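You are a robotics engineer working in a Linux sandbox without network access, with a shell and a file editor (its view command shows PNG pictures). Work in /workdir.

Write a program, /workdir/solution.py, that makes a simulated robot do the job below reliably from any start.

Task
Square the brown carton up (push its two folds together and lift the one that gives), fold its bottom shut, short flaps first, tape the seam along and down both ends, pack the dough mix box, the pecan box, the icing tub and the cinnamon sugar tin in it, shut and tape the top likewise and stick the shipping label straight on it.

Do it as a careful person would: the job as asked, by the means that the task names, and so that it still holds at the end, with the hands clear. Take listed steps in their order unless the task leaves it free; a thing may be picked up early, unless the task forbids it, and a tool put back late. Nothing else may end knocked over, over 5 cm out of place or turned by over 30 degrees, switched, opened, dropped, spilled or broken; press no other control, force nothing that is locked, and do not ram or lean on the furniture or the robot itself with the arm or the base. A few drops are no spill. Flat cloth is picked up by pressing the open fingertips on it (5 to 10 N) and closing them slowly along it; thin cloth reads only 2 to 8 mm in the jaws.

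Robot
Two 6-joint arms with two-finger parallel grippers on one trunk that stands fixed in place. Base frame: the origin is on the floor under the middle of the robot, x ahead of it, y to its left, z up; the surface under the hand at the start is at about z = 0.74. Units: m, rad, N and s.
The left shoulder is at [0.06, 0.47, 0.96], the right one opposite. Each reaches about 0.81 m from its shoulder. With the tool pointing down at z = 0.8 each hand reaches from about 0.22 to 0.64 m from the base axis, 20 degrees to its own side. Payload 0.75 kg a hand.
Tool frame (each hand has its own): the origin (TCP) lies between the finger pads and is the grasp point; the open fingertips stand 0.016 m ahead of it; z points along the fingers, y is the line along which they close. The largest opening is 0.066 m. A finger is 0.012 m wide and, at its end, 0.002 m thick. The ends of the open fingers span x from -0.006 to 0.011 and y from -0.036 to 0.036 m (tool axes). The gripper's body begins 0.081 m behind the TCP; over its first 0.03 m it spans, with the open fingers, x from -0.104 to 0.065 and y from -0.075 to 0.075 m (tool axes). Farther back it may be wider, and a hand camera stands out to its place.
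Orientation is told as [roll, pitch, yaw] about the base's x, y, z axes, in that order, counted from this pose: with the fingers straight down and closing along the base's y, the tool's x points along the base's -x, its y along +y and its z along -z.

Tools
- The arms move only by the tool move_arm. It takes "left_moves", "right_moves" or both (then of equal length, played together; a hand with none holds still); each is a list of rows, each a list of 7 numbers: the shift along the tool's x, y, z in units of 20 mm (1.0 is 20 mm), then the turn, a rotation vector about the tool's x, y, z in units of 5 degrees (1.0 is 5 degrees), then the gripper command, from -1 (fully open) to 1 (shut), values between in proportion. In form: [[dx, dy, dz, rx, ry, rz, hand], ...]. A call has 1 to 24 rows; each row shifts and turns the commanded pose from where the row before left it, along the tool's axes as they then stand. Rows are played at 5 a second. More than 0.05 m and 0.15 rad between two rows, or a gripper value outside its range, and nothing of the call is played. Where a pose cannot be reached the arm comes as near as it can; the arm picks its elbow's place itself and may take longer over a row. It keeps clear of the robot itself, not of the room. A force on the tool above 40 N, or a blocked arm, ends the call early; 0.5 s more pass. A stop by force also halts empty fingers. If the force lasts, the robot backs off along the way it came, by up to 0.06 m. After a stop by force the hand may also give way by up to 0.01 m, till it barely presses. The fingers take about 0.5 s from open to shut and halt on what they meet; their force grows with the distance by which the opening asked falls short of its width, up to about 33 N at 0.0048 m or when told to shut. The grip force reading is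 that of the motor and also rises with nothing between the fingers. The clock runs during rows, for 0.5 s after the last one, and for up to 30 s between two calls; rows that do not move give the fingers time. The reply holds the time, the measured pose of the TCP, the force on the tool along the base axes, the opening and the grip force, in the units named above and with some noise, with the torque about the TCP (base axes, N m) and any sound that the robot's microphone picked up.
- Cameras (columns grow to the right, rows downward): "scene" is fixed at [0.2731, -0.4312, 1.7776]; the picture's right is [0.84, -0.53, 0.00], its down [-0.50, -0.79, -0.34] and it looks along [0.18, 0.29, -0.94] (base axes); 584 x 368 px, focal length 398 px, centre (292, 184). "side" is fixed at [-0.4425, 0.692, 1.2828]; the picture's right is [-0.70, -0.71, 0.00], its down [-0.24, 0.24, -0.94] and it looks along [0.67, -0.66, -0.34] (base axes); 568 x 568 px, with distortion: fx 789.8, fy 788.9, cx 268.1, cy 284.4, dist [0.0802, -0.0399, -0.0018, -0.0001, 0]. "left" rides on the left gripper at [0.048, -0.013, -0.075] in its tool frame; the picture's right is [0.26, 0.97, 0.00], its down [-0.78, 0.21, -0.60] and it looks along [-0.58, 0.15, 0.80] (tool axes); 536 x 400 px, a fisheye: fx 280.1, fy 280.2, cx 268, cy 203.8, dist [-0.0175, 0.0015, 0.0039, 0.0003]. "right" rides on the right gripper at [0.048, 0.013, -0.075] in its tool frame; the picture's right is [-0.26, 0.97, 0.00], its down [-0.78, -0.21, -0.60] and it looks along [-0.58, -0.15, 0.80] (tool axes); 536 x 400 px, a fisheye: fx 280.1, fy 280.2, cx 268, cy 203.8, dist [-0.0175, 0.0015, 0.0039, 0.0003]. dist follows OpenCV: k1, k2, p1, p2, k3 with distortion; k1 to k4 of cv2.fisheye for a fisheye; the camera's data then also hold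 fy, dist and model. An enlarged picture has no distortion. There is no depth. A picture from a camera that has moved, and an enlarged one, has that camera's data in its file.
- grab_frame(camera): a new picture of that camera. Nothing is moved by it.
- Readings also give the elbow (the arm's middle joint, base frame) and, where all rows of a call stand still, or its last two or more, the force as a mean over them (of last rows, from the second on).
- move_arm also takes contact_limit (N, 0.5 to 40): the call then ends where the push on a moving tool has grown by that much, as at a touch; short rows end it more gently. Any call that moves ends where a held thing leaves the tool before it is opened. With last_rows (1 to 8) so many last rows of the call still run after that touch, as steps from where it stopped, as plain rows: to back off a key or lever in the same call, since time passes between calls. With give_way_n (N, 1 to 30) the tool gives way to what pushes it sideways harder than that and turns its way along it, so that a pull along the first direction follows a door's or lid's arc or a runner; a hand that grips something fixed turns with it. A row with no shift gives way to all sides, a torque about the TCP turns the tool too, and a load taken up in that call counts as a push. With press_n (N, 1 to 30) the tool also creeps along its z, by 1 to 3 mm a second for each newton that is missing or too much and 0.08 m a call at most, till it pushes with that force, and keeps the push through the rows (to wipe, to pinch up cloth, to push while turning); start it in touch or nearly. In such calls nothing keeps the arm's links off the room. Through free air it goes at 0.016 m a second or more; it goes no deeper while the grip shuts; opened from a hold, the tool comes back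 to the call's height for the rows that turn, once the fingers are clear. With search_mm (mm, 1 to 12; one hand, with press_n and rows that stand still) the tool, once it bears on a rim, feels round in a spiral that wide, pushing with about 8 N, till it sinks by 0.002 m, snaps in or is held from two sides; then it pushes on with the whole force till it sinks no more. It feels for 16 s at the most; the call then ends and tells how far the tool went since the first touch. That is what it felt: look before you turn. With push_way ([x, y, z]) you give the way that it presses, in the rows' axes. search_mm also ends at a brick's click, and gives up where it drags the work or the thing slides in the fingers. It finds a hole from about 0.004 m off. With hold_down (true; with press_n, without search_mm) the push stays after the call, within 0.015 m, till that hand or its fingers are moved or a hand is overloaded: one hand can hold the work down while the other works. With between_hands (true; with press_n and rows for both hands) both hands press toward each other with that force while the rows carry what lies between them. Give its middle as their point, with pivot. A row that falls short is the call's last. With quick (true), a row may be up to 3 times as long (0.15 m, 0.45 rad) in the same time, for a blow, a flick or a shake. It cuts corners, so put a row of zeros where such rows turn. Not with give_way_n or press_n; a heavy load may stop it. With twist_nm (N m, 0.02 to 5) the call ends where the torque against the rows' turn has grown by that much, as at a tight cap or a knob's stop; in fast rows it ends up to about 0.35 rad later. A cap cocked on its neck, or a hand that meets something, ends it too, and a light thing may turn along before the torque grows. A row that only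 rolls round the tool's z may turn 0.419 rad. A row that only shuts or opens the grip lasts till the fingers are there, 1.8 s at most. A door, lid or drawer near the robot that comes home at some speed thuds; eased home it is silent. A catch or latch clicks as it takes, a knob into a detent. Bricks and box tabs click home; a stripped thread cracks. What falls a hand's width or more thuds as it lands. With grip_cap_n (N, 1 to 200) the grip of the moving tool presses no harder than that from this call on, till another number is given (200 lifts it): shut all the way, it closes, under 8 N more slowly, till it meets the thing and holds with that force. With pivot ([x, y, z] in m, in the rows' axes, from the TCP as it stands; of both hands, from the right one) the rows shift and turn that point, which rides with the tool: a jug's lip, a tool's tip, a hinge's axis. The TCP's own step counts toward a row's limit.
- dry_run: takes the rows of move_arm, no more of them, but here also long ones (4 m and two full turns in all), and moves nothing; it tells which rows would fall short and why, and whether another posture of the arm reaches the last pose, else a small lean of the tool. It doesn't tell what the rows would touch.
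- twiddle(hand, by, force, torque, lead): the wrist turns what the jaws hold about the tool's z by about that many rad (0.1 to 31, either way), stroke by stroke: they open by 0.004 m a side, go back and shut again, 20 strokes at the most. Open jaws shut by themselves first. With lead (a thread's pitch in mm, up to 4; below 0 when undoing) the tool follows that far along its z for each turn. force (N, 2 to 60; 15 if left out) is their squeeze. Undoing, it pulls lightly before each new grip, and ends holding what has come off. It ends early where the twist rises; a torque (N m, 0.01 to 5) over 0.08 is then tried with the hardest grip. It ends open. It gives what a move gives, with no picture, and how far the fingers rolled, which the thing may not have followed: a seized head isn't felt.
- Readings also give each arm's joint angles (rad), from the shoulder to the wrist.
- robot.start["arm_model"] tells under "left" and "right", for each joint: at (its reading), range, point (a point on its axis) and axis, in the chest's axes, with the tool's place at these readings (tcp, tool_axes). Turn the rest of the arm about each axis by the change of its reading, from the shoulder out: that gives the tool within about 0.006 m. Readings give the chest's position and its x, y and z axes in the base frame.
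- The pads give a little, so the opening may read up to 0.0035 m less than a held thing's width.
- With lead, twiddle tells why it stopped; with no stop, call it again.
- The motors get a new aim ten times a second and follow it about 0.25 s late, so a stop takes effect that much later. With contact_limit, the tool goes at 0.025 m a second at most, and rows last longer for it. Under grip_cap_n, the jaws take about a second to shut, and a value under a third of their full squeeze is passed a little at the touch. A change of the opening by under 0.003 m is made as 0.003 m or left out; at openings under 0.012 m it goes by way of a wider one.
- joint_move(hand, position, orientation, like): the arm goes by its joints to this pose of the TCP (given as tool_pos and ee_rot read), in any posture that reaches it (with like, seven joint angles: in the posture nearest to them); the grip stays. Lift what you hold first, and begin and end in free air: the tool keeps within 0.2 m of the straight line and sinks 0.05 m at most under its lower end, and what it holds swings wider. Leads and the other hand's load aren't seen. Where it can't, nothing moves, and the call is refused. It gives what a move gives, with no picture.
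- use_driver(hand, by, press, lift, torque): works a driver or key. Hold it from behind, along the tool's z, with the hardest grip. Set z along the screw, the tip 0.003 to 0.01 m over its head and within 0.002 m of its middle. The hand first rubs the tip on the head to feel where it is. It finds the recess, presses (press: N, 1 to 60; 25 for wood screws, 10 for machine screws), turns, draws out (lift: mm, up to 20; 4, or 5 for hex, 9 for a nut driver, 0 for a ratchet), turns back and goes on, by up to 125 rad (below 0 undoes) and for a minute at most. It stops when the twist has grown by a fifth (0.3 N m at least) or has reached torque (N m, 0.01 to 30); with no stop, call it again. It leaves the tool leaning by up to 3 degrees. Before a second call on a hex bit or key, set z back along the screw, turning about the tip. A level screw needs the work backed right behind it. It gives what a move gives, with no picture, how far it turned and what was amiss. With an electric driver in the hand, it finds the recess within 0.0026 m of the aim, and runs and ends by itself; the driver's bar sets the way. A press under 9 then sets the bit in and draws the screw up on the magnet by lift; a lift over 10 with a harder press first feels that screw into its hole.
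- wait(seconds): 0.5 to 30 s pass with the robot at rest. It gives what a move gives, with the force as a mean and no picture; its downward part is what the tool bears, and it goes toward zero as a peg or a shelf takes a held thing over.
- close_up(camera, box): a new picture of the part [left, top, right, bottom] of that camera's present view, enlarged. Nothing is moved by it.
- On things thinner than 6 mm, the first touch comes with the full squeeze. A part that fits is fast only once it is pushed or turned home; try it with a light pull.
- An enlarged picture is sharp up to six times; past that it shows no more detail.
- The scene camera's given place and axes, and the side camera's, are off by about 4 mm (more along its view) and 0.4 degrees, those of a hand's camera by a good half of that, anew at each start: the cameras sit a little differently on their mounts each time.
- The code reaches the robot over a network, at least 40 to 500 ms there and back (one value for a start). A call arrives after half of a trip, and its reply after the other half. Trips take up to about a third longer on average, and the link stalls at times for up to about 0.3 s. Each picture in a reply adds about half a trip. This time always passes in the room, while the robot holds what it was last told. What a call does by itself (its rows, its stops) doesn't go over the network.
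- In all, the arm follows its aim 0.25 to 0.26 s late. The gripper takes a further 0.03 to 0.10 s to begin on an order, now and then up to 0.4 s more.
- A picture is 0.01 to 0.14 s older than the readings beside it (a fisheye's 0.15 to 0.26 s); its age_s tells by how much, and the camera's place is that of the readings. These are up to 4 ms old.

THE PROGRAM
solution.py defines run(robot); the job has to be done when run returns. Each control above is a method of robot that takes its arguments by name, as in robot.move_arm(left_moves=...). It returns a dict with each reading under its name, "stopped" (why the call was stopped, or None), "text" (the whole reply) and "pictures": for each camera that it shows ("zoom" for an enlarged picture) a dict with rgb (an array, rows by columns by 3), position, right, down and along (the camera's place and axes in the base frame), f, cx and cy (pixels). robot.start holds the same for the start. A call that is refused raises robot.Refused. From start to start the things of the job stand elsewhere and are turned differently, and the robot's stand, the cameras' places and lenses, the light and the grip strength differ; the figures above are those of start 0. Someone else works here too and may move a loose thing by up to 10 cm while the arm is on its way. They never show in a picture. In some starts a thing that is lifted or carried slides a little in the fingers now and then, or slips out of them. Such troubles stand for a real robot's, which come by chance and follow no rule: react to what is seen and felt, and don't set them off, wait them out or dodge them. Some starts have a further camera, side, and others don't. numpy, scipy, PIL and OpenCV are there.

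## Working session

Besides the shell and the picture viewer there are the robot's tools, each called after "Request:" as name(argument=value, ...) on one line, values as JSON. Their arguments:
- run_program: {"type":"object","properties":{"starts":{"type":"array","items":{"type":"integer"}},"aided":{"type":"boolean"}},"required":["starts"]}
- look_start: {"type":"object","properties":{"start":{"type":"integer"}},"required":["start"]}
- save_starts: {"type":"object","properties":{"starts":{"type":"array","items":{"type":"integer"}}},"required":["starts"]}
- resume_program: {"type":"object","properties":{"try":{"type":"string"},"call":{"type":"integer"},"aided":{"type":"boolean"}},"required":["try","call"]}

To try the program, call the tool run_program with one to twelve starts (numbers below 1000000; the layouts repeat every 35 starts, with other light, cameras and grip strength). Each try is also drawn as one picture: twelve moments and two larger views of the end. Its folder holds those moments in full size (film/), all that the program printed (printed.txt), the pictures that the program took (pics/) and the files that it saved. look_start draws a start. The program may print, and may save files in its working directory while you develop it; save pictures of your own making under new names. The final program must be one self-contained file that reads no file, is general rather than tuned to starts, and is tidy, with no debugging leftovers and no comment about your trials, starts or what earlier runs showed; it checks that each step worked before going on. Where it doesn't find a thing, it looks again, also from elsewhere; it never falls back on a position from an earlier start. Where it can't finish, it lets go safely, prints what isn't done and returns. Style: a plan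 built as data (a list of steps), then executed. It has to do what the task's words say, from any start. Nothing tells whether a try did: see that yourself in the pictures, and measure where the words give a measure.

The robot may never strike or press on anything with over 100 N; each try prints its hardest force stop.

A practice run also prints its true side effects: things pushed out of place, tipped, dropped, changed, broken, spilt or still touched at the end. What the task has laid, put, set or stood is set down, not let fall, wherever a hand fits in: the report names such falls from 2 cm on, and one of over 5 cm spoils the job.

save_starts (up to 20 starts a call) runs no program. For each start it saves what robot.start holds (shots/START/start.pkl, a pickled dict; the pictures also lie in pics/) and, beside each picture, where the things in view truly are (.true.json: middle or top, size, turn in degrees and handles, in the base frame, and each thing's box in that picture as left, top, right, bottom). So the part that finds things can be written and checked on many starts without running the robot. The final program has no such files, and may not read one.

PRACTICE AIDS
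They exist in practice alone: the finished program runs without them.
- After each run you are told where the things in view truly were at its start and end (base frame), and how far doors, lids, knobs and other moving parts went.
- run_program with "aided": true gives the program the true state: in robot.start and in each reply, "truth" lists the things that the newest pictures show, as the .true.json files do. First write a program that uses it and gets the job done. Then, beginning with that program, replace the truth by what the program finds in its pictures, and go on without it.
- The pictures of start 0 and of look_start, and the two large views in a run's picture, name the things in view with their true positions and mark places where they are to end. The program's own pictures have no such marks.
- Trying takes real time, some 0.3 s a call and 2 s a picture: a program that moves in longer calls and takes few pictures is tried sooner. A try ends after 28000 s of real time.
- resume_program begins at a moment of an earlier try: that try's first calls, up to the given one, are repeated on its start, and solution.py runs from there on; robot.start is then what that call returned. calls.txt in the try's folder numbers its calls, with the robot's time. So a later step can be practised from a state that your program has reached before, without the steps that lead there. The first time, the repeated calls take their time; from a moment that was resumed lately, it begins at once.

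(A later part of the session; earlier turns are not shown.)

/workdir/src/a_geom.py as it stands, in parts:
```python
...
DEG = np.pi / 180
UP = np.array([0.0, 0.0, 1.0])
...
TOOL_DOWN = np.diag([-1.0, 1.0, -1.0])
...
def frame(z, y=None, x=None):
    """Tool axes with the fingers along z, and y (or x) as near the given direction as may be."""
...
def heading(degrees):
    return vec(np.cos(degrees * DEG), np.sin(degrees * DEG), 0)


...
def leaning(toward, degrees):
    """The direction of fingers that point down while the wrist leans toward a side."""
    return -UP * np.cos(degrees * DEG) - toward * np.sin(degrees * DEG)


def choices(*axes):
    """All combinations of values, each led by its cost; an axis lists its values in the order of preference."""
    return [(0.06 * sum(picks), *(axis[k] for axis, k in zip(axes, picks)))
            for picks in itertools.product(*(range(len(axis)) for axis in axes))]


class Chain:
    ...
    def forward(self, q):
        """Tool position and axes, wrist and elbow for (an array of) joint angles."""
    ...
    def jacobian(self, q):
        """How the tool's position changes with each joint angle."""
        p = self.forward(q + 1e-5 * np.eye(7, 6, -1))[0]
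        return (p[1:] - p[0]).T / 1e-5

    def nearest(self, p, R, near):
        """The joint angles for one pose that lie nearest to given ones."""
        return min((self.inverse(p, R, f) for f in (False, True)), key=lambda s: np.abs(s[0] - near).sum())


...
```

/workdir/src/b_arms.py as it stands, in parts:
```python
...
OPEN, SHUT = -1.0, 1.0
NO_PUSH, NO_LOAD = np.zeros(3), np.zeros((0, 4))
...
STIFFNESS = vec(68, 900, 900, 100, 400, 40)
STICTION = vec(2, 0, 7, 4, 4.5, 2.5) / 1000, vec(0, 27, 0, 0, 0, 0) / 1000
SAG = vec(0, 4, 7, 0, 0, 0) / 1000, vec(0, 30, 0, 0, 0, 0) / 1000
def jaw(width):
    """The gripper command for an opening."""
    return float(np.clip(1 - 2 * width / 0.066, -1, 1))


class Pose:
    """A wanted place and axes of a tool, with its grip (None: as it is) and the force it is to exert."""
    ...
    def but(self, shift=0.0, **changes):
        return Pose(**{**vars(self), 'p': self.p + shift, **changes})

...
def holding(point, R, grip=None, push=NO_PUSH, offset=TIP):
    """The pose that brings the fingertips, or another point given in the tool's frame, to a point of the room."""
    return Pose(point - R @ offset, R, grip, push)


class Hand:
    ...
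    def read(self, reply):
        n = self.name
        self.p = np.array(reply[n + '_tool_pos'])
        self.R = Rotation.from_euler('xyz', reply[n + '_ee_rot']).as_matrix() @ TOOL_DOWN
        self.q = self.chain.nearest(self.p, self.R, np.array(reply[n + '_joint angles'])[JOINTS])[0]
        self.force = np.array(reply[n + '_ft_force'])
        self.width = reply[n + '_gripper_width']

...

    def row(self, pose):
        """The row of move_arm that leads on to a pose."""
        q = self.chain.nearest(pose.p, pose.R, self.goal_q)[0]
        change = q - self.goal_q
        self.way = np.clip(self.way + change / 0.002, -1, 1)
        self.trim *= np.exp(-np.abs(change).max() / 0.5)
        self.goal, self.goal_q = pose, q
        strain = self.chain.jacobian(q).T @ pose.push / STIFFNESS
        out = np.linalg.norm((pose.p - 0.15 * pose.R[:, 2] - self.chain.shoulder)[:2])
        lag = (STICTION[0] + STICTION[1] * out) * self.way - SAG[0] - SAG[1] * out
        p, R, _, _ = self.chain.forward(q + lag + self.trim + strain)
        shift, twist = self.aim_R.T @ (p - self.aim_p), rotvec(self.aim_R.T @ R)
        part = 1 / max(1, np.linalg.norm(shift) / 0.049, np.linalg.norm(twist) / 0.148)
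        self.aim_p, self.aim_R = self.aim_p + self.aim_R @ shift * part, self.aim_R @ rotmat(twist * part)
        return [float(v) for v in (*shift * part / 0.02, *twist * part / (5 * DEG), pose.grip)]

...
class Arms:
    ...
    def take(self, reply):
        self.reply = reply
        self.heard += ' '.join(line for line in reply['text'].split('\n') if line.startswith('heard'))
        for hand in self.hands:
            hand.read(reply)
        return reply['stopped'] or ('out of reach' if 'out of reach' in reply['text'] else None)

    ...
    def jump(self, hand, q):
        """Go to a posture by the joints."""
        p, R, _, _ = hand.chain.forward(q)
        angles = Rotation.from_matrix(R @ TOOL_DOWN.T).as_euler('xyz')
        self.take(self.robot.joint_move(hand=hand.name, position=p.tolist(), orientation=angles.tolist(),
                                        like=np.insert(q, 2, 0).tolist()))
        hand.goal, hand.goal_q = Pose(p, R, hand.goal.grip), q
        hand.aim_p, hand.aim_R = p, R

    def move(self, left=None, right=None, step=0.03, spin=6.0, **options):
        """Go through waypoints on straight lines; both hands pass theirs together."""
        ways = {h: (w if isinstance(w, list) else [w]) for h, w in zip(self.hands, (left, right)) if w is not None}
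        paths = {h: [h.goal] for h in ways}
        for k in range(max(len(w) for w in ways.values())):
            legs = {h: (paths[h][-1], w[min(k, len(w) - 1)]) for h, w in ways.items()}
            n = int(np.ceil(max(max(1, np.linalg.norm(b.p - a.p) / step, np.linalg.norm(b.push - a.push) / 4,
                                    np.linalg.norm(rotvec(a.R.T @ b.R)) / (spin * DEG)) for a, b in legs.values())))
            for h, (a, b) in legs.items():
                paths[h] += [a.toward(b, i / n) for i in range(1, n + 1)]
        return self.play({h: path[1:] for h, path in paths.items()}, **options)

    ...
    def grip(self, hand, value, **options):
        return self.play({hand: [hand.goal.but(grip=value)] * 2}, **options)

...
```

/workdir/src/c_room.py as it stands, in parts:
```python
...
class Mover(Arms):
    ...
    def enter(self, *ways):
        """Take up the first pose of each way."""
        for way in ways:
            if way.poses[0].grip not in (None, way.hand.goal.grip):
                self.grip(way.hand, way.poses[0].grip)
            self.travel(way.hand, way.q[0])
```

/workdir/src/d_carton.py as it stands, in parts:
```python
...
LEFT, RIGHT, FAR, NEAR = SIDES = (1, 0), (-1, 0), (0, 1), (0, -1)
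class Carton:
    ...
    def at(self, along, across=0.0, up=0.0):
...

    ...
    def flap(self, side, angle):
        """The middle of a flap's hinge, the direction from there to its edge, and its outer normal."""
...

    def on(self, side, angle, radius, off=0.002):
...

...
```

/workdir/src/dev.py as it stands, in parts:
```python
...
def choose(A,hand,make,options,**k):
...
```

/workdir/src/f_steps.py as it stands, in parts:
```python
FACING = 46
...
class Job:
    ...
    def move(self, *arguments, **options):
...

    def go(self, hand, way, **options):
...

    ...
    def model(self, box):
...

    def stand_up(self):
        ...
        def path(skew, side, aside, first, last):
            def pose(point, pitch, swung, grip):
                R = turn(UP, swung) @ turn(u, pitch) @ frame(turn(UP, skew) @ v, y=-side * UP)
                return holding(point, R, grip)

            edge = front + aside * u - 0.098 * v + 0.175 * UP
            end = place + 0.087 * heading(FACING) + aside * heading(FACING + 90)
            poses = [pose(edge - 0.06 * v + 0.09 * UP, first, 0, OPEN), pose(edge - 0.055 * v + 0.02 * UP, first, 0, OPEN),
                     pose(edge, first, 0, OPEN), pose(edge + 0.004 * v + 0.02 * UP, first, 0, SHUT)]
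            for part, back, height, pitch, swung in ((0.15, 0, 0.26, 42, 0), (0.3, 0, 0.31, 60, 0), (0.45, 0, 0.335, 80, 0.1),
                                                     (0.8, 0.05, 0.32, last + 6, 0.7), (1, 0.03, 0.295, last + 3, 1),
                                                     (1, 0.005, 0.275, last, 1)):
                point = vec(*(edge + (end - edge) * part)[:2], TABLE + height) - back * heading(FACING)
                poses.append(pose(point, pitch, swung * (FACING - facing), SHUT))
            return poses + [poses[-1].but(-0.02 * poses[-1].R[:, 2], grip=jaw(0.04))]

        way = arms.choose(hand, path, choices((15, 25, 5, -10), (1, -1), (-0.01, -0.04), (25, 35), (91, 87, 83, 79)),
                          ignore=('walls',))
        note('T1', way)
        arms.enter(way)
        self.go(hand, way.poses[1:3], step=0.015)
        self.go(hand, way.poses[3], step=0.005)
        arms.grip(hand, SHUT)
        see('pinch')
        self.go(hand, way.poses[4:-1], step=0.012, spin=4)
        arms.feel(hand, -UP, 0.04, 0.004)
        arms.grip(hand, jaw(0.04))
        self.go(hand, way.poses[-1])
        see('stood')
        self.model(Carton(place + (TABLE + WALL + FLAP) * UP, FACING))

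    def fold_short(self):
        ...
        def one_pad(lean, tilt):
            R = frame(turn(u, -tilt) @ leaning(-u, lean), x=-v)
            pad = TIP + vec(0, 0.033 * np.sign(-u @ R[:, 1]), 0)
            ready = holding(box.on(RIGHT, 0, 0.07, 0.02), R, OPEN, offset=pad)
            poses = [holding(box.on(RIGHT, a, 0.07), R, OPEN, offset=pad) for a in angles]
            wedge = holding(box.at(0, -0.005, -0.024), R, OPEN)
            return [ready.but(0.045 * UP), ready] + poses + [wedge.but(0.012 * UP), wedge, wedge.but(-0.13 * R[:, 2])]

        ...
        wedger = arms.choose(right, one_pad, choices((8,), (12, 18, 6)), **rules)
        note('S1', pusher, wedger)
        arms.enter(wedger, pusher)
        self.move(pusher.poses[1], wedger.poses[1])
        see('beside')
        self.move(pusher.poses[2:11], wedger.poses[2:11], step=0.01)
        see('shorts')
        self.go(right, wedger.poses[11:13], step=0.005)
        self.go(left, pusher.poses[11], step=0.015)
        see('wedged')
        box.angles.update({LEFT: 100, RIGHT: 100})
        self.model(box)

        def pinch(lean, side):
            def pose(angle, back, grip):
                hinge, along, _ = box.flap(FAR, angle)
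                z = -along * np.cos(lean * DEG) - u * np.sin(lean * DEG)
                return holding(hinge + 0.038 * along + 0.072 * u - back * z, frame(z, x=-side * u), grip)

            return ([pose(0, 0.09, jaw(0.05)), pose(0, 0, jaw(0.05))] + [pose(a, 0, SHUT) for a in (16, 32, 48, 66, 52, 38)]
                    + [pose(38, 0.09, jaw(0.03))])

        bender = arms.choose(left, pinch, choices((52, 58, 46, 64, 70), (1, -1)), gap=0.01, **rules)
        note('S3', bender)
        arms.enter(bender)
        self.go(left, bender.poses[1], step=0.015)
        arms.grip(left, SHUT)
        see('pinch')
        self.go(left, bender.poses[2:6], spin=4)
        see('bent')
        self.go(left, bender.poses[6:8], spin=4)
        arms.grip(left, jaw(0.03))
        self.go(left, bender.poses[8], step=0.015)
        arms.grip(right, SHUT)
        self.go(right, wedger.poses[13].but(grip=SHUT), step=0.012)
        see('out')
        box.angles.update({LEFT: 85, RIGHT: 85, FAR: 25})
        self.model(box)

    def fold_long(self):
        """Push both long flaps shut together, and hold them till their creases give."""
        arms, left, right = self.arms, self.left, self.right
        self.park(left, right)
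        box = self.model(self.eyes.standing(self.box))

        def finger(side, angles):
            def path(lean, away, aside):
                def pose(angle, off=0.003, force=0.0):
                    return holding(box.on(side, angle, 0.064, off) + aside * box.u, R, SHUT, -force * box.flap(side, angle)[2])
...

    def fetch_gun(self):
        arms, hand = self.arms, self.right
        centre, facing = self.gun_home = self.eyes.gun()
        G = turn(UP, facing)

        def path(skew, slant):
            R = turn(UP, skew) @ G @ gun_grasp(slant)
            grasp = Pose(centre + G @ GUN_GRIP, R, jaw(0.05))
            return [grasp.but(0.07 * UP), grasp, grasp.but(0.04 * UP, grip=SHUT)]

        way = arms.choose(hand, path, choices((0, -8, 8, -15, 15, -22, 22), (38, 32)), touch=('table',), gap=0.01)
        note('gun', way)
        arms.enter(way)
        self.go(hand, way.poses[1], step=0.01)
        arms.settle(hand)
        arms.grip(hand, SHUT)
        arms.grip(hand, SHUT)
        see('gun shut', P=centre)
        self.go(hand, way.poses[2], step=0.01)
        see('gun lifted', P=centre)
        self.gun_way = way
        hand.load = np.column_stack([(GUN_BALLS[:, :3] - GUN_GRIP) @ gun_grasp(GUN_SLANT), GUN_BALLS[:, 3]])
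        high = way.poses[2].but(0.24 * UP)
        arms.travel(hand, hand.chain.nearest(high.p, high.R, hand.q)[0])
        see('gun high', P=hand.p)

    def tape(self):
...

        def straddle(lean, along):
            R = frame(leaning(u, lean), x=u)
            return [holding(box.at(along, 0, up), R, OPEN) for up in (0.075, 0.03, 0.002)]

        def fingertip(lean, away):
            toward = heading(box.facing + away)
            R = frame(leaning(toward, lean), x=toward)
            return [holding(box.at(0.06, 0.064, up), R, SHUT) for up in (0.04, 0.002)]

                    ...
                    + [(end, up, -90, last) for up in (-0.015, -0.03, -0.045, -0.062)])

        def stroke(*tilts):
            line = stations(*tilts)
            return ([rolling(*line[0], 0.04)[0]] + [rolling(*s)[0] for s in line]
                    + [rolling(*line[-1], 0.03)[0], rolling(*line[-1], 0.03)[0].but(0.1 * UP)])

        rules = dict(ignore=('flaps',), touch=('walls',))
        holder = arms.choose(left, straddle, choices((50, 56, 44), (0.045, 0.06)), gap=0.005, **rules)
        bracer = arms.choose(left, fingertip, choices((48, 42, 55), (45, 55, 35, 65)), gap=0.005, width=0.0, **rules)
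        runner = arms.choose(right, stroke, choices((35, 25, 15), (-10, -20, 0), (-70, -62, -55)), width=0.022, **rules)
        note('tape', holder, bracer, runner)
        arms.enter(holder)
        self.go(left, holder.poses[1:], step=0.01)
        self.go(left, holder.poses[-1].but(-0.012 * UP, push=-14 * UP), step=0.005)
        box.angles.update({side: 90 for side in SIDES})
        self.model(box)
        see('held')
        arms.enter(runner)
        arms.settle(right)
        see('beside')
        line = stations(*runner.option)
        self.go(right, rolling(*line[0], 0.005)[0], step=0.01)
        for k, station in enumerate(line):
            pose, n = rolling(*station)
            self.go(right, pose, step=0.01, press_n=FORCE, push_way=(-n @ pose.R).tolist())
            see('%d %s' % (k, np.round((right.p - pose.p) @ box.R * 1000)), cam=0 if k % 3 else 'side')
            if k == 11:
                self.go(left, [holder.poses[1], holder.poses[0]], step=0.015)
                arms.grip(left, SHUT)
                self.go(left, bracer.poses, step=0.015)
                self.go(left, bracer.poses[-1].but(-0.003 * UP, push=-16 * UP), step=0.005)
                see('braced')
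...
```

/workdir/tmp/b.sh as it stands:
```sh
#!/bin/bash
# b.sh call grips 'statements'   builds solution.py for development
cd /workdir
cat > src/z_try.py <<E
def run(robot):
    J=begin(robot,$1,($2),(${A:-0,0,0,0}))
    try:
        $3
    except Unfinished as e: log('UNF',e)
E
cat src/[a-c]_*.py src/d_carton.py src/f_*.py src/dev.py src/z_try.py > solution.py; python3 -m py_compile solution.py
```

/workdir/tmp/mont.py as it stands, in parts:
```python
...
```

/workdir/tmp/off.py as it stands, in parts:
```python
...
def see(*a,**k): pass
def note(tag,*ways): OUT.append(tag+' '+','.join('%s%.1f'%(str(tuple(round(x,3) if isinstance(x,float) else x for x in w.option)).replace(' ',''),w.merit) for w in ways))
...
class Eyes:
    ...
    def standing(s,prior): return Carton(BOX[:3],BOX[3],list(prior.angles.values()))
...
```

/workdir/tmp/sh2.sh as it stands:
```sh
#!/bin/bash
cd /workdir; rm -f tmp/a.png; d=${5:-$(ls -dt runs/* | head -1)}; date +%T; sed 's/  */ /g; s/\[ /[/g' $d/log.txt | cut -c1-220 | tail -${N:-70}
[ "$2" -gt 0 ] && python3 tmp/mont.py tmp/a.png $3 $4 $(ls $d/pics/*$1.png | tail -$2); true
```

```bash
cd /workdir && ls runs/053_start24/film | tail -3; python3 tmp/mont.py tmp/a.png 2 1 $(ls runs/053_start24/pics/*zoom.png | tail -1) runs/053_start24/film/$(ls runs/053_start24/film | tail -1); cat src_old/exp21.py; sed 's/  */ /g; s/\[ /[/g' runs/040_start24/log.txt | cut -c1-230 | tail -14
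```

```text
09_169s.png
10_175s.png
11_175s.png
def run(robot):
    A=Arms(robot); L,R=A.left,A.right
    A.jump(L,L.goal); A.jump(R,R.goal)
    r=snap(A,'',('scene','side')); S=View(r['pictures']['side'])
    c,u,v=standing(r); B=Up(c,u,v)
    def see(t):
        r=A.reply; a=robot.grab_frame(camera='scene')['truth']; b=robot.close_up(camera='side',box=list(np.r_[S.project(c)-140,S.project(c)+140]))['truth']
        A.reply=dict(r,truth=list({x['name']:x for x in a+b}.values())); state(A,t+' apart%d'%apart(A)); return A.reply
    A.move(left=L.goal.but(0.1*u+0.08*UP))
    A.grip(R,SHUT); see('shut')
    A.move(right=R.goal.but(-0.13*R.goal.R[:,2]),step=0.01); r=see('right out')
    c,u,v=standing(r); B=Up(c,u,v)
    def pinch(s,o,b,grip,back=0,T=52):
        h,d,n=B.flap(o,b); z=-d*np.cos(T*DEG)-s*u*np.sin(T*DEG)
        return holding(h+0.038*d+s*0.072*u-back*z,frame(z,x=-s*u),vec(0.004,0,0.016),grip)
    A.move(right=R.goal.but(-0.15*u+0.03*UP,grip=OPEN))
    jumpf(A,R,pinch(-1,v,0,OPEN,0.10))
    A.move(right=pinch(-1,v,0,jaw(0.04)),step=0.015); see('around')
    A.grip(R,SHUT); see('pinch')
    for b0,b in ((0,20),(20,45),(45,75)):
        if A.move(right=[pinch(-1,v,x,SHUT) for x in np.linspace(b0,b,4)],spin=4): return
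        see('bend %d'%b)
    A.move(right=[pinch(-1,v,x,SHUT) for x in np.linspace(75,40,4)],spin=4); A.grip(R,jaw(0.03))
    A.move(right=pinch(-1,v,40,jaw(0.03),0.10),step=0.015); r=see('right out')
    c,u,v=standing(r); B=Up(c,u,v)
    def fl(s,o,a,r=0.062,off=0.003,T=50):
        z=-UP*np.cos(T*DEG)-s*u*np.sin(T*DEG)-0.25*o*np.cos(a*DEG)
        return holding(B.on(o,a,r,off),frame(z,x=s*u),vec(0.004,0,0.016),SHUT)
    A.grip(R,SHUT);A.grip(L,SHUT)
    jumpf(A,R,fl(-1,v,25,off=0.03).but(0.05*UP))
    jumpf(A,L,fl(1,-v,25,off=0.03).but(0.05*UP))
    A.move(right=fl(-1,v,25,off=0.015),left=fl(1,-v,25,off=0.015)); see('beside')
    a0=25
    def both(a0,a1,**k):
        xs=np.linspace(a0,a1,4)
        return A.move(right=[fl(-1,v,x,**k) for x in xs],left=[fl(1,-v,x,**k) for x in xs],step=0.01)
    for a in (45,65,80,90,97):
        s=both(a0,a); a0=a; see('to %d'%a)
        if s: return
    A.take(robot.wait(seconds=10))
    both(97,40,off=0.01); see('back')
    A.move(left=L.goal.but(0.1*u+0.05*UP),right=R.goal.but(-0.1*u+0.05*UP)); see('off')
to 45 apart98 t=186.6 | l p=[296 -186 996] e=[-15 -5 0] F=[-2 -1 5] w=0.0 | r p=[414 -183 1000] e=[3 -2 4] F=[15 4 3] w=0.0 
 BOX[0.269, -0.201, 0.881] yaw-78.0 tilt90 Kbf=47.6 fbf=41.4 lbf=86.9 lw=89.7 rbf=87.3 rw=89.7
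to 65 apart74 t=188.2 | l p=[306 -186 983] e=[-19 -8 3] F=[-3 -1 7] w=0.0 | r p=[401 -186 987] e=[5 -2 8] F=[12 4 5] w=0.0 
 BOX[0.269, -0.201, 0.881] yaw-78.0 tilt90 Kbf=66.7 fbf=55.6 lbf=88.3 lw=89.7 rbf=88.5 rw=89.7
to 80 apart55 t=189.8 | l p=[313 -184 971] e=[-18 -8 7] F=[-6 7 7] w=0.0 | r p=[391 -185 972] e=[2 0 8] F=[9 2 5] w=0.0 
 BOX[0.273, -0.2, 0.881] yaw-78.0 tilt90 Kbf=84 Ktf=3.1 fbf=66.4 lbf=89.4 lw=89.7 rbf=89.4 rw=89.7
to 90 apart39 t=191.4 | l p=[328 -179 958] e=[-6 -3 5] F=[-9 14 3] w=0.0 | r p=[389 -184 965] e=[2 2 11] F=[10 2 8] w=0.0 
 BOX[0.273, -0.2, 0.881] yaw-78.0 tilt90 Kbf=90 Ktf=3.1 fbf=81.9 lbf=89.7 lw=89.7 rbf=89.7 rw=89.7
to 97 apart38 t=192.9 | l p=[330 -180 954] e=[-5 -3 8] F=[-7 12 4] w=0.0 | r p=[391 -182 964] e=[4 4 18] F=[8 1 14] w=0.0 
 BOX[0.273, -0.2, 0.881] yaw-78.0 tilt90 Kbf=90.3 Ktf=3.1 fbf=86 lbf=90 lw=89.7 rbf=90 rw=89.7
back apart101 t=206.3 | l p=[299 -184 1000] e=[-2 0 -4] F=[0 -2 -6] w=0.0 | r p=[419 -181 1002] e=[-1 -1 -2] F=[-12 -3 -2] w=0.0 
 BOX[0.272, -0.201, 0.881] yaw-78.0 tilt90 Kbf=52.4 fbf=49.8 lbf=87.5 lw=89.7 rbf=87.6 rw=89.7
off apart220 t=207.8 | l p=[283 -87 1054] e=[1 -2 0] F=[4 -14 2] w=0.0 | r p=[438 -279 1054] e=[-1 -1 0] F=[0 0 -6] w=0.0 
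 BOX[0.272, -0.201, 0.881] yaw-78.0 tilt90 Kbf=52.4 fbf=49.8 lbf=87.5 lw=89.7 rbf=87.6 rw=89.7
```

View /workdir/tmp/a.png

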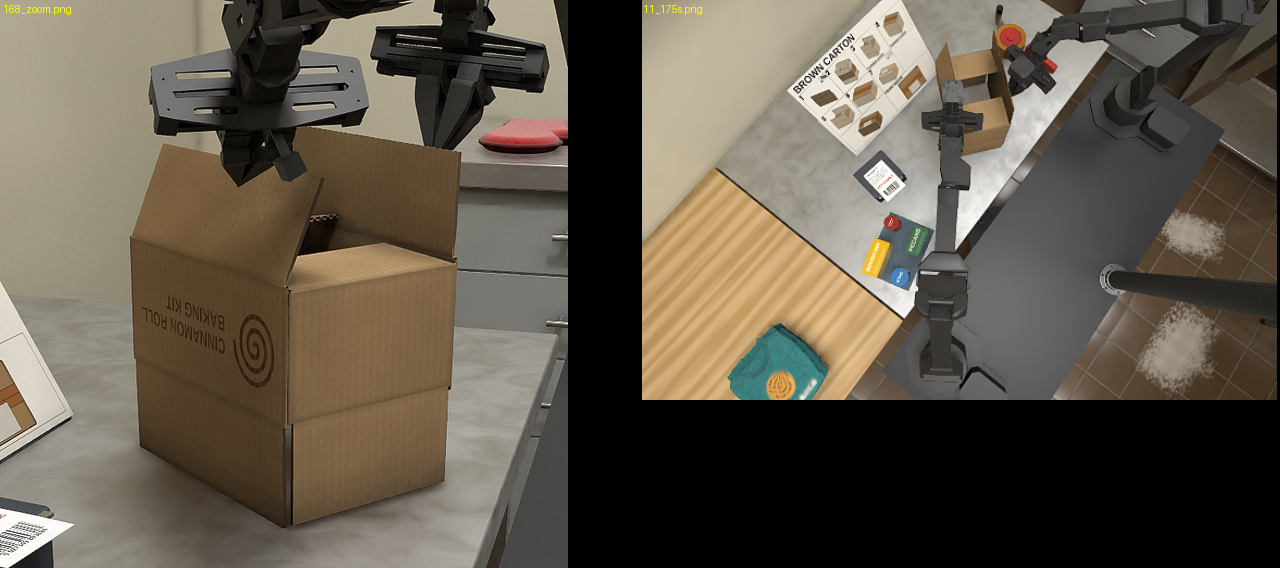

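```bash
cd /workdir
python3 - <<'E'
s=open('/workdir/src/f_steps.py').read()
a=s.index("        self.go(left, pusher.poses[11], step=0.015)"); b=s.index("    def fetch_gun(self):")
s=s[:a]+'''        self.go(left, pusher.poses[11], step=0.015)
        see('wedged')
        box.angles.update({LEFT: 100, RIGHT: 100})
        self.model(box)

    def fold_long(self):
        """Fold both long flaps over the short ones, and keep them shut with the left hand's two fingertips."""
        arms, left, right = self.arms, self.left, self.right
        box = self.model(self.eyes.standing(self.box))
        u, v = box.u, box.v

        def pinch(lean, side):
            def pose(angle, back, grip):
                hinge, along, _ = box.flap(FAR, angle)
                z = -along * np.cos(lean * DEG) - u * np.sin(lean * DEG)
                return holding(hinge + 0.038 * along + 0.072 * u - back * z, frame(z, x=-side * u), grip)

            return ([pose(0, 0.09, jaw(0.05)), pose(0, 0, jaw(0.05))] + [pose(a, 0, SHUT) for a in (16, 32, 48, 66, 52, 38)]
                    + [pose(38, 0.09, jaw(0.03))])

        def finger(lean, away):
            def pose(angle, along=0.07, off=0.003):
                return holding(box.on(NEAR, angle, 0.062, off) + along * u, R, SHUT)

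            toward = heading(box.facing + away)
            R = frame(leaning(toward, lean), x=toward)
            return ([pose(0, off=0.03).but(0.04 * UP), pose(0, off=0.03)] + [pose(a) for a in (0, 15, 30, 45, 60, 75, 88)]
                    + [pose(88, -0.04), pose(90, -0.04, 0.08)])

        def straddle(lean, along):
            R = frame(leaning(u, lean), x=u)
            return [holding(box.at(along, across, up), R, OPEN)
                    for across, up in ((0.035, 0.095), (0.032, 0.055), (0.012, 0.038), (0, 0.02), (0, 0.002))]

        rules = dict(ignore=('flaps',), touch=('walls',), gap=0.01)
        bender = arms.choose(left, pinch, choices((52, 58, 46, 64, 70), (1, -1)), **rules)
        closer = arms.choose(right, finger, choices((35, 28, 45), (210, 230, 190)), width=0.0, **rules)
        holder = arms.choose(left, straddle, choices((50, 56, 44), (0.045, 0.06)), **rules)
        note('S3', bender, closer, holder)
        arms.enter(bender)
        self.go(left, bender.poses[1], step=0.015)
        arms.grip(left, SHUT)
        see('pinch')
        self.go(left, bender.poses[2:6], spin=4)
        see('bent')
        arms.grip(right, SHUT)
        self.go(right, right.goal.but(-0.14 * right.goal.R[:, 2]), step=0.012)
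        box.angles[FAR] = 60
        self.model(box)
        see('out')
        arms.enter(closer)
        self.go(right, closer.poses[1])
        for pose, force in zip(closer.poses[2:9], (0, 3, 4, 3, 1.5, 0, 0)):
            self.move(bender.poses[5].but(push=-force * v), pose, step=0.01)
            see('near', cam=0)
        self.go(right, closer.poses[9], step=0.015)
        self.go(right, closer.poses[9].but(-0.006 * UP, push=-12 * UP), step=0.005)
        see('near shut')
        self.go(left, bender.poses[6:8], spin=4)
        arms.grip(left, jaw(0.03))
        self.go(left, bender.poses[8], step=0.015)
        box.angles.update({LEFT: 90, RIGHT: 90, NEAR: 90, FAR: 35})
        self.model(box)
        see('released')
        arms.enter(holder)
        self.go(left, holder.poses[1:], step=0.01)
        self.go(left, holder.poses[-1].but(-0.008 * UP, push=-14 * UP), step=0.005)
        see('both')
        self.go(right, [closer.poses[9], closer.poses[10]], step=0.015)
        box.angles[FAR] = 90
        self.model(box)
        see('held')

'''+s[b:]
s=s.replace("[wedge.but(0.012 * UP), wedge, wedge.but(-0.13 * R[:, 2])]","[wedge.but(0.012 * UP), wedge, wedge.but(-0.14 * R[:, 2])]")
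a=s.index("        def straddle(lean, along):\n            R = frame(leaning(u, lean), x=u)\n            return [holding(box.at(along, 0, up)"); b=s.index("        def fingertip(lean, away):")
s=s[:a]+s[b:]
s=s.replace("""        holder = arms.choose(left, straddle, choices((50, 56, 44), (0.045, 0.06)), gap=0.005, **rules)
""","").replace("note('tape', holder, bracer, runner)","note('tape', bracer, runner)")
a=s.index("        arms.enter(holder)\n        self.go(left, holder.poses[1:], step=0.01)\n        self.go(left, holder.poses[-1].but(-0.012"); b=s.index("        arms.enter(runner)")
s=s[:a]+s[b:]
s=s.replace("self.go(left, [holder.poses[1], holder.poses[0]], step=0.015)","self.go(left, left.goal.but(0.05 * UP, push=NO_PUSH), step=0.015)")
open('/workdir/src/f_steps.py','w').write(s)
E
grep -n "" runs/050_start24/calls.txt | sed -n '88,90p' | cut -c1-60;  tmp/b.sh 88 'OPEN,jaw(0.04)' 'J.model(J.eyes.standing(J.box)); J.fold_short(); J.fold_long(); J.fetch_gun(); J.tape()'; python3 tmp/off.py 'J.fold_short(); J.fold_long(); J.fetch_gun(); J.tape()'
```

```text
88:88 105.8 s close_up
89:89 106.6 s joint_move
90:90 108.0 s joint_move
(0.4, -0.18, 0.937, 46) S1 (58,)2.0,(8,12)2.0 S3 (52,1)1.9,(35,210)2.0,(50,0.045)2.0 gun (8,38)1.8 tape (48,45)2.0,(35,-10,-70)1.9 | apart 22 S1 0.7s
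(0.37, -0.15, 0.937, 38) S1 (72,)1.8,(8,12)2.0 S3 (52,1)1.3,(35,210)2.0,(50,0.045)2.0 gun (8,38)1.8 tape (48,45)2.0,(35,-10,-55)0.8 | apart 22 S1 0.6s
(0.37, -0.21, 0.937, 54) S1 (58,)2.0,(8,12)2.0 S3 (64,1)1.8,(35,210)2.0,(56,0.045)1.9 gun (8,38)1.8 tape (48,45)2.0,(35,-10,-70)1.9 | apart 22 S1 0.7s
(0.46, -0.15, 0.937, 54) S1 (58,)2.0,(8,18)1.6 S3 (52,1)1.9,(35,210)2.0,(50,0.045)2.0 gun (8,38)1.8 tape (48,45)2.0,(15,-10,-70)1.3 | apart 20 S1 0.7s
(0.46, -0.21, 0.937, 38) S1 (52,)1.9,(8,12)2.0 S3 (58,-1)1.4,(35,210)2.0,(56,0.06)1.9 gun (8,38)1.8 tape (55,65)1.7,(35,-10,-70)1.9 | apart 2 S3 0.7s
(0.45, -0.2, 0.937, 52) S1 (58,)2.0,(8,12)2.0 S3 (64,-1)1.7,(35,210)2.0,(56,0.06)1.9 gun (8,38)1.8 tape (48,45)2.0,(15,-10,-70)1.8 | apart 18 S3 0.7s
(0.4, -0.18, 0.851, 46) S1 (58,)1.9,(8,12)2.0 S3 (70,1)1.7,(35,210)2.0,(50,0.045)2.0 gun (8,38)1.8 tape (48,45)2.0,(35,-10,-62)1.9 | apart 22 S1 0.7s
(0.37, -0.15, 0.851, 38) S1 (65,)1.8,(8,12)2.0 S3 (70,-1)1.6,(28,210)1.9,(44,0.045)1.8 gun (8,38)1.8 tape (48,45)2.0,(35,-10,-55)1.8 | apart 22 S1 0.5s
(0.37, -0.21, 0.851, 54) S1 (58,)1.9,(8,12)2.0 S3 (70,1)1.4,(35,210)2.0,(50,0.06)1.9 gun (8,38)1.8 tape (48,45)2.0,(35,-10,-55)1.8 | apart 22 S1 0.5s
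(0.46, -0.15, 0.851, 54) S1 (58,)2.0,(8,12)2.0 S3 (64,1)1.8,(35,210)2.0,(50,0.045)2.0 gun (8,38)1.8 tape (48,45)2.0,(15,-10,-62)1.8 | apart 22 S1 0.6s
(0.46, -0.21, 0.851, 38) S1 (72,)1.3,(8,12)2.0 S3 (70,-1)0.7,(35,210)2.0,(50,0.06)1.8 gun (8,38)1.8 tape (55,65)1.6,(35,-10,-62)1.9 | apart 4 tape 0.5s
(0.45, -0.2, 0.851, 52) S1 (58,)1.7,(8,12)2.0 S3 (70,1)1.3,(35,210)2.0,(56,0.06)1.8 gun (8,38)1.8 tape (48,45)2.0,(25,-10,-62)1.8 | apart 22 S1 0.5s
```

Request:
resume_program(try="050_start24", call=88, aided=true)

```text
start 24: the program ran to its end; ended at 127 s after 22 calls; force stops 1, the hardest at 40 N; side effects: kit carton left bottom is still touched; kit carton right bottom is still touched; picture: runs/054_start24/film.png
truly, at the start (base frame, m): brown carton middle [0.382, -0.01, 0.742], turned -92.0 degrees; dough mix box middle [0.395, 0.377, 0.779], turned -72.0 degrees; brown carton inside top [0.332, -0.008, 0.828], turned -92.0 degrees; pecan box middle [0.33, 0.262, 0.771], turned -72.0 degrees; icing tub middle [0.302, 0.378, 0.774], turned -75.0 degrees; cinnamon sugar tin middle [0.424, 0.265, 0.78], turned -75.0 degrees; shipping label middle [0.524, 0.175, 0.815], turned -99.0 degrees; brown carton left wall middle [0.383, 0.026, 0.749], turned to 2.0 degrees (shut 90.0, open 0.0); brown carton left bottom flap middle [0.288, 0.029, 0.749], turned to 0.0 degrees (shut 90.0, open 0.0); brown carton front bottom flap middle [0.283, -0.006, 0.742], turned to 0.0 degrees (shut 90.0, open 0.0); packing board middle [0.361, 0.323, 0.742], turned -75.0 degrees; brown carton back wall middle [0.375, -0.179, 0.752], turned to 178.0 degrees (shut 90.0, open 0.0); brown carton back bottom flap middle [0.277, -0.176, 0.752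], turned to 0.0 degrees (shut 90.0, open 0.0); brown carton left top flap middle [0.478, 0.022, 0.749], turned to 0.0 degrees (shut 90.0, open 0.0); brown carton front top flap middle [0.481, -0.013, 0.742], turned to 0.0 degrees (shut 90.0, open 0.0); brown carton back top flap middle [0.474, -0.183, 0.752], turned to 0.0 degrees (shut 90.0, open 0.0)
truly, at the end (base frame, m): brown carton middle [0.361, -0.347, 0.881], turned -26.0 degrees; dough mix box middle [0.395, 0.377, 0.779], turned -72.0 degrees; brown carton inside top [0.399, -0.268, 0.93], turned -26.0 degrees; pecan box middle [0.33, 0.262, 0.771], turned -72.0 degrees; icing tub middle [0.302, 0.378, 0.774], turned -75.0 degrees; cinnamon sugar tin middle [0.424, 0.265, 0.78], turned -75.0 degrees; shipping label middle [0.524, 0.175, 0.815], turned -99.0 degrees; brown carton left bottom flap middle [0.312, -0.228, 0.975], turned to 7.9 degrees (shut 90.0, open 0.0); brown carton right bottom flap middle [0.495, -0.308, 0.951], turned to 64.1 degrees (shut 90.0, open 0.0); brown carton back bottom flap middle [0.48, -0.196, 0.974], turned to -24.7 degrees (shut 90.0, open 0.0); brown carton left wall middle [0.307, -0.225, 0.88], turned to 76.4 degrees (shut 90.0, open 0.0); brown carton back wall middle [0.471, -0.213, 0.879], turned to 103.6 degrees (shut 90.0, open 0.0); brown carton front bottom flap middle [0.361, -0.346, 0.98], turned to -1.0 degrees (shut 90.0, open 0.0); brown carton right wall middle [0.525, -0.334, 0.88], turned to 76.4 degrees (shut 90.0, open 0.0); brown carton left top flap middle [0.306, -0.226, 0.785], turned to -0.0 degrees (shut 90.0, open 0.0); brown carton back top flap middle [0.466, -0.223, 0.782], turned to 13.7 degrees (shut 90.0, open 0.0)
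truly, parts that move: brown carton left wall turns from 90 (shut) to 0 (open) degrees: 2 at the start, 2 to 86.5 on the way, 76.4 at the end; brown carton left bottom flap turns from 90 (shut) to 0 (open) degrees: 0 at the start, 0 to 22.4 on the way, 7.9 at the end; brown carton front bottom flap turns from 90 (shut) to 0 (open) degrees: 0 at the start, -6.1 to 0.1 on the way, -1 at the end; brown carton back wall turns from 90 (shut) to 0 (open) degrees: 178 at the start, 93.5 to 178 on the way, 103.6 at the end; brown carton back bottom flap turns from 90 (shut) to 0 (open) degrees: 0 at the start, -32.6 to 8.7 on the way, -24.7 at the end; brown carton left top flap turns from 90 (shut) to 0 (open) degrees: 0 at the start, 0 to 0 on the way, -0 at the end; brown carton front top flap turns from 90 (shut) to 0 (open) degrees: 0 at the start, 0 to 1.3 on the way, 1.3 at the end; brown carton back top flap turns from 90 (shut) to 0 (open) degrees: 0 at the start, 0 to 13.7 on the way, 13.7 at the end
```

```bash
cd /workdir && tmp/sh2.sh zoom 18 6 0.45
```

```text
15:41:52
 box [0.4064 -0.1881 0.937 ] 49 [0.0, -0.0, 0.7, 0.1]
 box [0.4088 -0.2219 0.937 ] 39 [0.0, -0.0, 0.7, 0.1]
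S1 l (52,) m1.92 q[72 21 79 -31 33 40] | r (8, 12) m1.98 q[16 12 74 12 86 -22]
beside #107 |l e[-2 1 1] F[-1 -2 5] w66 |r e[0 -1 0] F[8 1 4] w66 BOX342,-276,881/y-51/t90 lw80
shorts #109 |l e[-32 -13 14] F[-10 10 14] w66 |r e[32 -27 35] F[9 -10 37] w66 BOX347,-336,881/y-27/t91 Fb-6 Kb-33 Kt14 lb22 lw70 rb62
UNF a move was stopped: stopped in row 7 (right hand): the force on the tool passed its limit at 40 N (the readings are from after the stop); the commanded pose is now the measured one
```

```bash
cd /workdir && python3 - <<'E'
s=open('/workdir/src/b_arms.py').read()
a=s.index("    def row(self, pose):"); b=s.index("        shift, twist = self.aim_R.T")
s=s[:a]+'''    def command(self, pose, q):
        """The joint angles to ask for, so that the arm comes to rest in a pose."""
        change = q - self.goal_q
        self.way = np.clip(self.way + change / 0.002, -1, 1)
        self.trim *= np.exp(-np.abs(change).max() / 0.5)
        self.goal, self.goal_q = pose, q
        strain = self.chain.jacobian(q).T @ pose.push / STIFFNESS
        out = np.linalg.norm((pose.p - 0.15 * pose.R[:, 2] - self.chain.shoulder)[:2])
        return q + (STICTION[0] + STICTION[1] * out) * self.way - SAG[0] - SAG[1] * out + self.trim + strain

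    def row(self, pose):
        """The row of move_arm that leads on to a pose."""
        p, R, _, _ = self.chain.forward(self.command(pose, self.chain.nearest(pose.p, pose.R, self.goal_q)[0]))
'''+s[b:]
a=s.index("        p, R, _, _ = hand.chain.forward(q)\n        angles"); b=s.index("    def move(self, left=None")
s=s[:a]+'''        q = hand.command(Pose(*hand.chain.forward(q)[:2], hand.goal.grip), q)
        hand.aim_p, hand.aim_R, _, _ = hand.chain.forward(q)
        angles = Rotation.from_matrix(hand.aim_R @ TOOL_DOWN.T).as_euler('xyz')
        self.take(self.robot.joint_move(hand=hand.name, position=hand.aim_p.tolist(), orientation=angles.tolist(),
                                        like=np.insert(q, 2, 0).tolist()))

'''+s[b:]
open('/workdir/src/b_arms.py','w').write(s)
s=open('/workdir/src/f_steps.py').read()
s=s.replace("return poses + [poses[-1].but(-0.02 * poses[-1].R[:, 2], grip=jaw(0.04))]","""clear = poses[-1].but(0.02 * UP, grip=jaw(0.04))
            return poses + [clear, clear.but(0.03 * UP - 0.07 * heading(FACING))]""")
s=s.replace("self.go(hand, way.poses[4:-1], step=0.012, spin=4)","self.go(hand, way.poses[4:-2], step=0.012, spin=4)").replace("""        self.go(hand, way.poses[-1])
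        see('stood')""","""        self.go(hand, way.poses[-2:], step=0.015)
        see('stood')""")
open('/workdir/src/f_steps.py','w').write(s)
E
tmp/b.sh 52 'SHUT,OPEN' 'J.stand_up(); J.fold_short(); J.fold_long(); J.fetch_gun(); J.tape()'; C='[(0.38,-0.18,-3),(0.52,-0.16,-11),(0.36,-0.27,-36),(0.44,-0.01,22),(0.5,-0.25,20),(0.37,-0.02,-30)]' python3 tmp/off.py 'J.stand_up()' 0,0,0,0 [0.937]
```

```text
(0.38, -0.18, 0.937, -3) 
    (5, 1, -0.01, 25, 87) fl0 room 0.22@10 q5 59@4 jump 0.65 gap -2@3 ['flaps'] q[ 40  37  36   5 104 -95] 
    (5, 1, -0.01, 25, 83) fl0 room 0.42@10 q5 59@4 jump 0.65 gap -2@3 ['flaps'] q[ 39  31  46   6  96 -96] 
    (5, 1, -0.01, 25, 79) fl0 room 0.61@7 q5 59@4 jump 0.65 gap -2@3 ['flaps'] q[ 41  13  70   4  91 -80] 
    (5, 1, -0.04, 25, 87) fl0 room 0.16@10 q5 58@4 jump 0.70 gap -2@3 ['flaps'] q[ 36  39  33   6 106 -98] UNF the right hand has no free way within its reach | apart 9000  1.0s
(0.52, -0.16, 0.937, -11) 
    (5, 1, -0.01, 25, 79) fl0 room 0.11@10 q5 57@4 jump 0.65 gap -2@3 ['flaps'] q[ 36  41  29   7  99 -99] 
    (15, 1, -0.01, 25, 79) fl0 room 0.04@10 q5 43@4 jump 0.77 gap -4@3 ['flaps'] q[  32   46   21   18  105 -100] 
    (5, 1, -0.04, 25, 79) fl0 room 0.03@10 q5 54@4 jump 0.68 gap -2@3 ['flaps'] q[  33   46   21    8  104 -101] 
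    (5, 1, -0.04, 35, 79) fl0 room 0.03@10 q5 50@2 jump 0.66 gap -5@2 ['flaps'] q[  33   46   21    8  104 -101] UNF the right hand has no free way within its reach | apart 9000  0.8s
(0.36, -0.27, 0.937, -36) 
    (5, 1, -0.01, 25, 87) fl0 room 0.22@10 q5 85@4 jump 0.99 gap -2@3 ['flaps'] q[ 40  37  36   5 104 -95] 
    (5, 1, -0.01, 25, 83) fl0 room 0.42@10 q5 85@4 jump 0.99 gap -2@3 ['flaps'] q[ 39  31  46   6  96 -96] 
    (5, 1, -0.01, 25, 79) fl0 room 0.42@0 q5 84@9 jump 0.99 gap -2@3 ['flaps'] q[ 90  13 106 -53 102  42] 
    (5, 1, -0.04, 25, 87) fl0 room 0.16@10 q5 84@4 jump 1.01 gap -2@3 ['flaps'] q[ 36  39  33   6 106 -98] UNF the right hand has no free way within its reach | apart 9000  1.1s
(0.44, -0.01, 0.937, 22) 
    (-10, 1, -0.04, 25, 91) fl0 room 0.08@10 q5 52@4 jump 0.79 gap -3@3 ['flaps'] q[ 43  43  26 -11 111 -97] 
    (-10, 1, -0.04, 25, 87) fl0 room 0.27@10 q5 52@4 jump 0.79 gap -3@3 ['flaps'] q[ 43  36  39 -10 101 -95] 
    (-10, 1, -0.04, 25, 83) fl0 room 0.28@6 q5 52@4 jump 0.79 gap -3@3 ['flaps'] q[ 51  31  40 -14 104 -66] 
    (-10, 1, -0.04, 25, 79) fl0 room 0.28@6 q5 52@4 jump 0.79 gap -3@3 ['flaps'] q[ 51  31  40 -14 104 -66] UNF the right hand has no free way within its reach | apart 9000  1.0s
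(0.5, -0.25, 0.937, 20) 
    (-10, 1, -0.01, 35, 83) fl0 room 0.21@10 q5 28@3 jump 0.87 gap -6@2 ['flaps'] q[ 43  38  36 -10  99 -94] 
    (-10, 1, -0.01, 35, 79) fl0 room 0.41@10 q5 28@3 jump 0.87 gap -6@2 ['flaps'] q[ 43  32  46  -9  90 -93] 
    (-10, -1, -0.01, 35, 83) fl1 room 0.07@7 q5 26@3 jump 0.91 gap -6@2 ['flaps'] q[  41   23   55  170 -101  -89] 
    (-10, -1, -0.01, 35, 79) fl1 room 0.07@11 q5 26@3 jump 0.91 gap -6@2 ['flaps'] q[ 42  15  67 171 -86 -93] UNF the right hand has no free way within its reach | apart 9000  1.0s
(0.37, -0.02, 0.937, -30) 
    (5, 1, -0.04, 25, 87) fl0 room 0.16@0 q5 96@4 jump 1.00 gap -2@3 ['flaps'] q[ 92  55  33 -63 115  12] 
    (5, 1, -0.04, 25, 83) fl0 room 0.16@0 q5 92@9 jump 1.01 gap -2@3 ['flaps'] q[ 92  55  33 -63 115  12] 
    (5, 1, -0.04, 25, 79) fl0 room 0.16@0 q5 85@9 jump 1.01 gap -2@3 ['flaps'] q[ 92  55  33 -63 115  12] 
    (15, 1, -0.01, 25, 87) fl0 room 0.19@10 q5 85@5 jump 1.02 gap -4@3 ['flaps'] q[ 36  39  34  16 106 -96] UNF the right hand has no free way within its reach | apart 9000  1.5s
```

Request:
resume_program(try="026_start24", call=52, aided=true)

```text
start 24: the program crashed; ended at 179 s after 87 calls; force stops 0; side effects: kit carton back bottom is still touched; kit carton front bottom is still touched; picture: runs/055_start24/film.png
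truly, at the start (base frame, m): brown carton middle [0.382, -0.01, 0.742], turned -92.0 degrees; dough mix box middle [0.395, 0.377, 0.779], turned -72.0 degrees; brown carton inside top [0.332, -0.008, 0.828], turned -92.0 degrees; pecan box middle [0.33, 0.262, 0.771], turned -72.0 degrees; icing tub middle [0.302, 0.378, 0.774], turned -75.0 degrees; cinnamon sugar tin middle [0.424, 0.265, 0.78], turned -75.0 degrees; shipping label middle [0.524, 0.175, 0.815], turned -99.0 degrees; brown carton left wall middle [0.383, 0.026, 0.749], turned to 2.0 degrees (shut 90.0, open 0.0); brown carton left bottom flap middle [0.288, 0.029, 0.749], turned to 0.0 degrees (shut 90.0, open 0.0); brown carton front bottom flap middle [0.283, -0.006, 0.742], turned to 0.0 degrees (shut 90.0, open 0.0); packing board middle [0.361, 0.323, 0.742], turned -75.0 degrees; brown carton back wall middle [0.375, -0.179, 0.752], turned to 178.0 degrees (shut 90.0, open 0.0); brown carton back bottom flap middle [0.277, -0.176, 0.752], turned to 0.0 degrees (shut 90.0, open 0.0); brown carton left top flap middle [0.478, 0.022, 0.749], turned to 0.0 degrees (shut 90.0, open 0.0); brown carton front top flap middle [0.481, -0.013, 0.742], turned to 0.0 degrees (shut 90.0, open 0.0); brown carton back top flap middle [0.474, -0.183, 0.752], turned to 0.0 degrees (shut 90.0, open 0.0)
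truly, at the end (base frame, m): brown carton middle [0.384, -0.27, 0.881], turned -33.0 degrees; dough mix box middle [0.395, 0.377, 0.779], turned -72.0 degrees; brown carton inside top [0.431, -0.197, 0.931], turned -33.0 degrees; pecan box middle [0.33, 0.262, 0.771], turned -72.0 degrees; icing tub middle [0.302, 0.378, 0.774], turned -75.0 degrees; cinnamon sugar tin middle [0.424, 0.265, 0.78], turned -75.0 degrees; shipping label middle [0.524, 0.175, 0.815], turned -99.0 degrees; brown carton left bottom flap middle [0.363, -0.152, 0.933], turned to 90.0 degrees (shut 90.0, open 0.0); brown carton front bottom flap middle [0.408, -0.234, 0.937], turned to 90.2 degrees (shut 90.0, open 0.0); brown carton left wall middle [0.326, -0.13, 0.881], turned to 92.1 degrees (shut 90.0, open 0.0); brown carton back bottom flap middle [0.449, -0.157, 0.937], turned to 90.3 degrees (shut 90.0, open 0.0); brown carton back wall middle [0.472, -0.12, 0.881], turned to 87.9 degrees (shut 90.0, open 0.0); brown carton right bottom flap middle [0.494, -0.239, 0.933], turned to 90.0 degrees (shut 90.0, open 0.0); brown carton left top flap middle [0.326, -0.13, 0.786], turned to -0.0 degrees (shut 90.0, open 0.0); brown carton front top flap middle [0.384, -0.27, 0.783], turned to 0.0 degrees (shut 90.0, open 0.0); brown carton back top flap middle [0.471, -0.123, 0.783], turned to 3.2 degrees (shut 90.0, open 0.0)
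truly, parts that move: brown carton left wall turns from 90 (shut) to 0 (open) degrees: 2 at the start, 2 to 92.1 on the way, 92.1 at the end; brown carton left bottom flap turns from 90 (shut) to 0 (open) degrees: 0 at the start, 0 to 105.9 on the way, 90 at the end; brown carton front bottom flap turns from 90 (shut) to 0 (open) degrees: 0 at the start, -1.4 to 90.3 on the way, 90.2 at the end; brown carton back wall turns from 90 (shut) to 0 (open) degrees: 178 at the start, 87.9 to 178 on the way, 87.9 at the end; brown carton back bottom flap turns from 90 (shut) to 0 (open) degrees: 0 at the start, -15.3 to 90.3 on the way, 90.3 at the end; brown carton left top flap turns from 90 (shut) to 0 (open) degrees: 0 at the start, 0 to 0 on the way, -0 at the end; brown carton front top flap turns from 90 (shut) to 0 (open) degrees: 0 at the start, -1.9 to 1.4 on the way, 0 at the end; brown carton back top flap turns from 90 (shut) to 0 (open) degrees: 0 at the start, -0.1 to 6.9 on the way, 3.2 at the end
Traceback (most recent call last):
  File "solution.py", line 865, in run
    J.stand_up(); J.fold_short(); J.fold_long(); J.fetch_gun(); J.tape()
                                                 ~~~~~~~~~~~^^
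  File "solution.py", line 703, in fetch_gun
    centre, facing = self.gun_home = self.eyes.gun()
                                     ~~~~~~~~~~~~~^^
  File "solution.py", line 832, in gun
    A=s.A; A.travel(A.right,A.right.chain.inverse(vec(0.38,-0.52,0.97),TOOL_DOWN)[0]); g=s.grab(('right',))['red tape gun']
                                                                                         ~~~~~~~~~~~~~~~~~~^^^^^^^^^^^^^^^^
KeyError: 'red tape gun'
```

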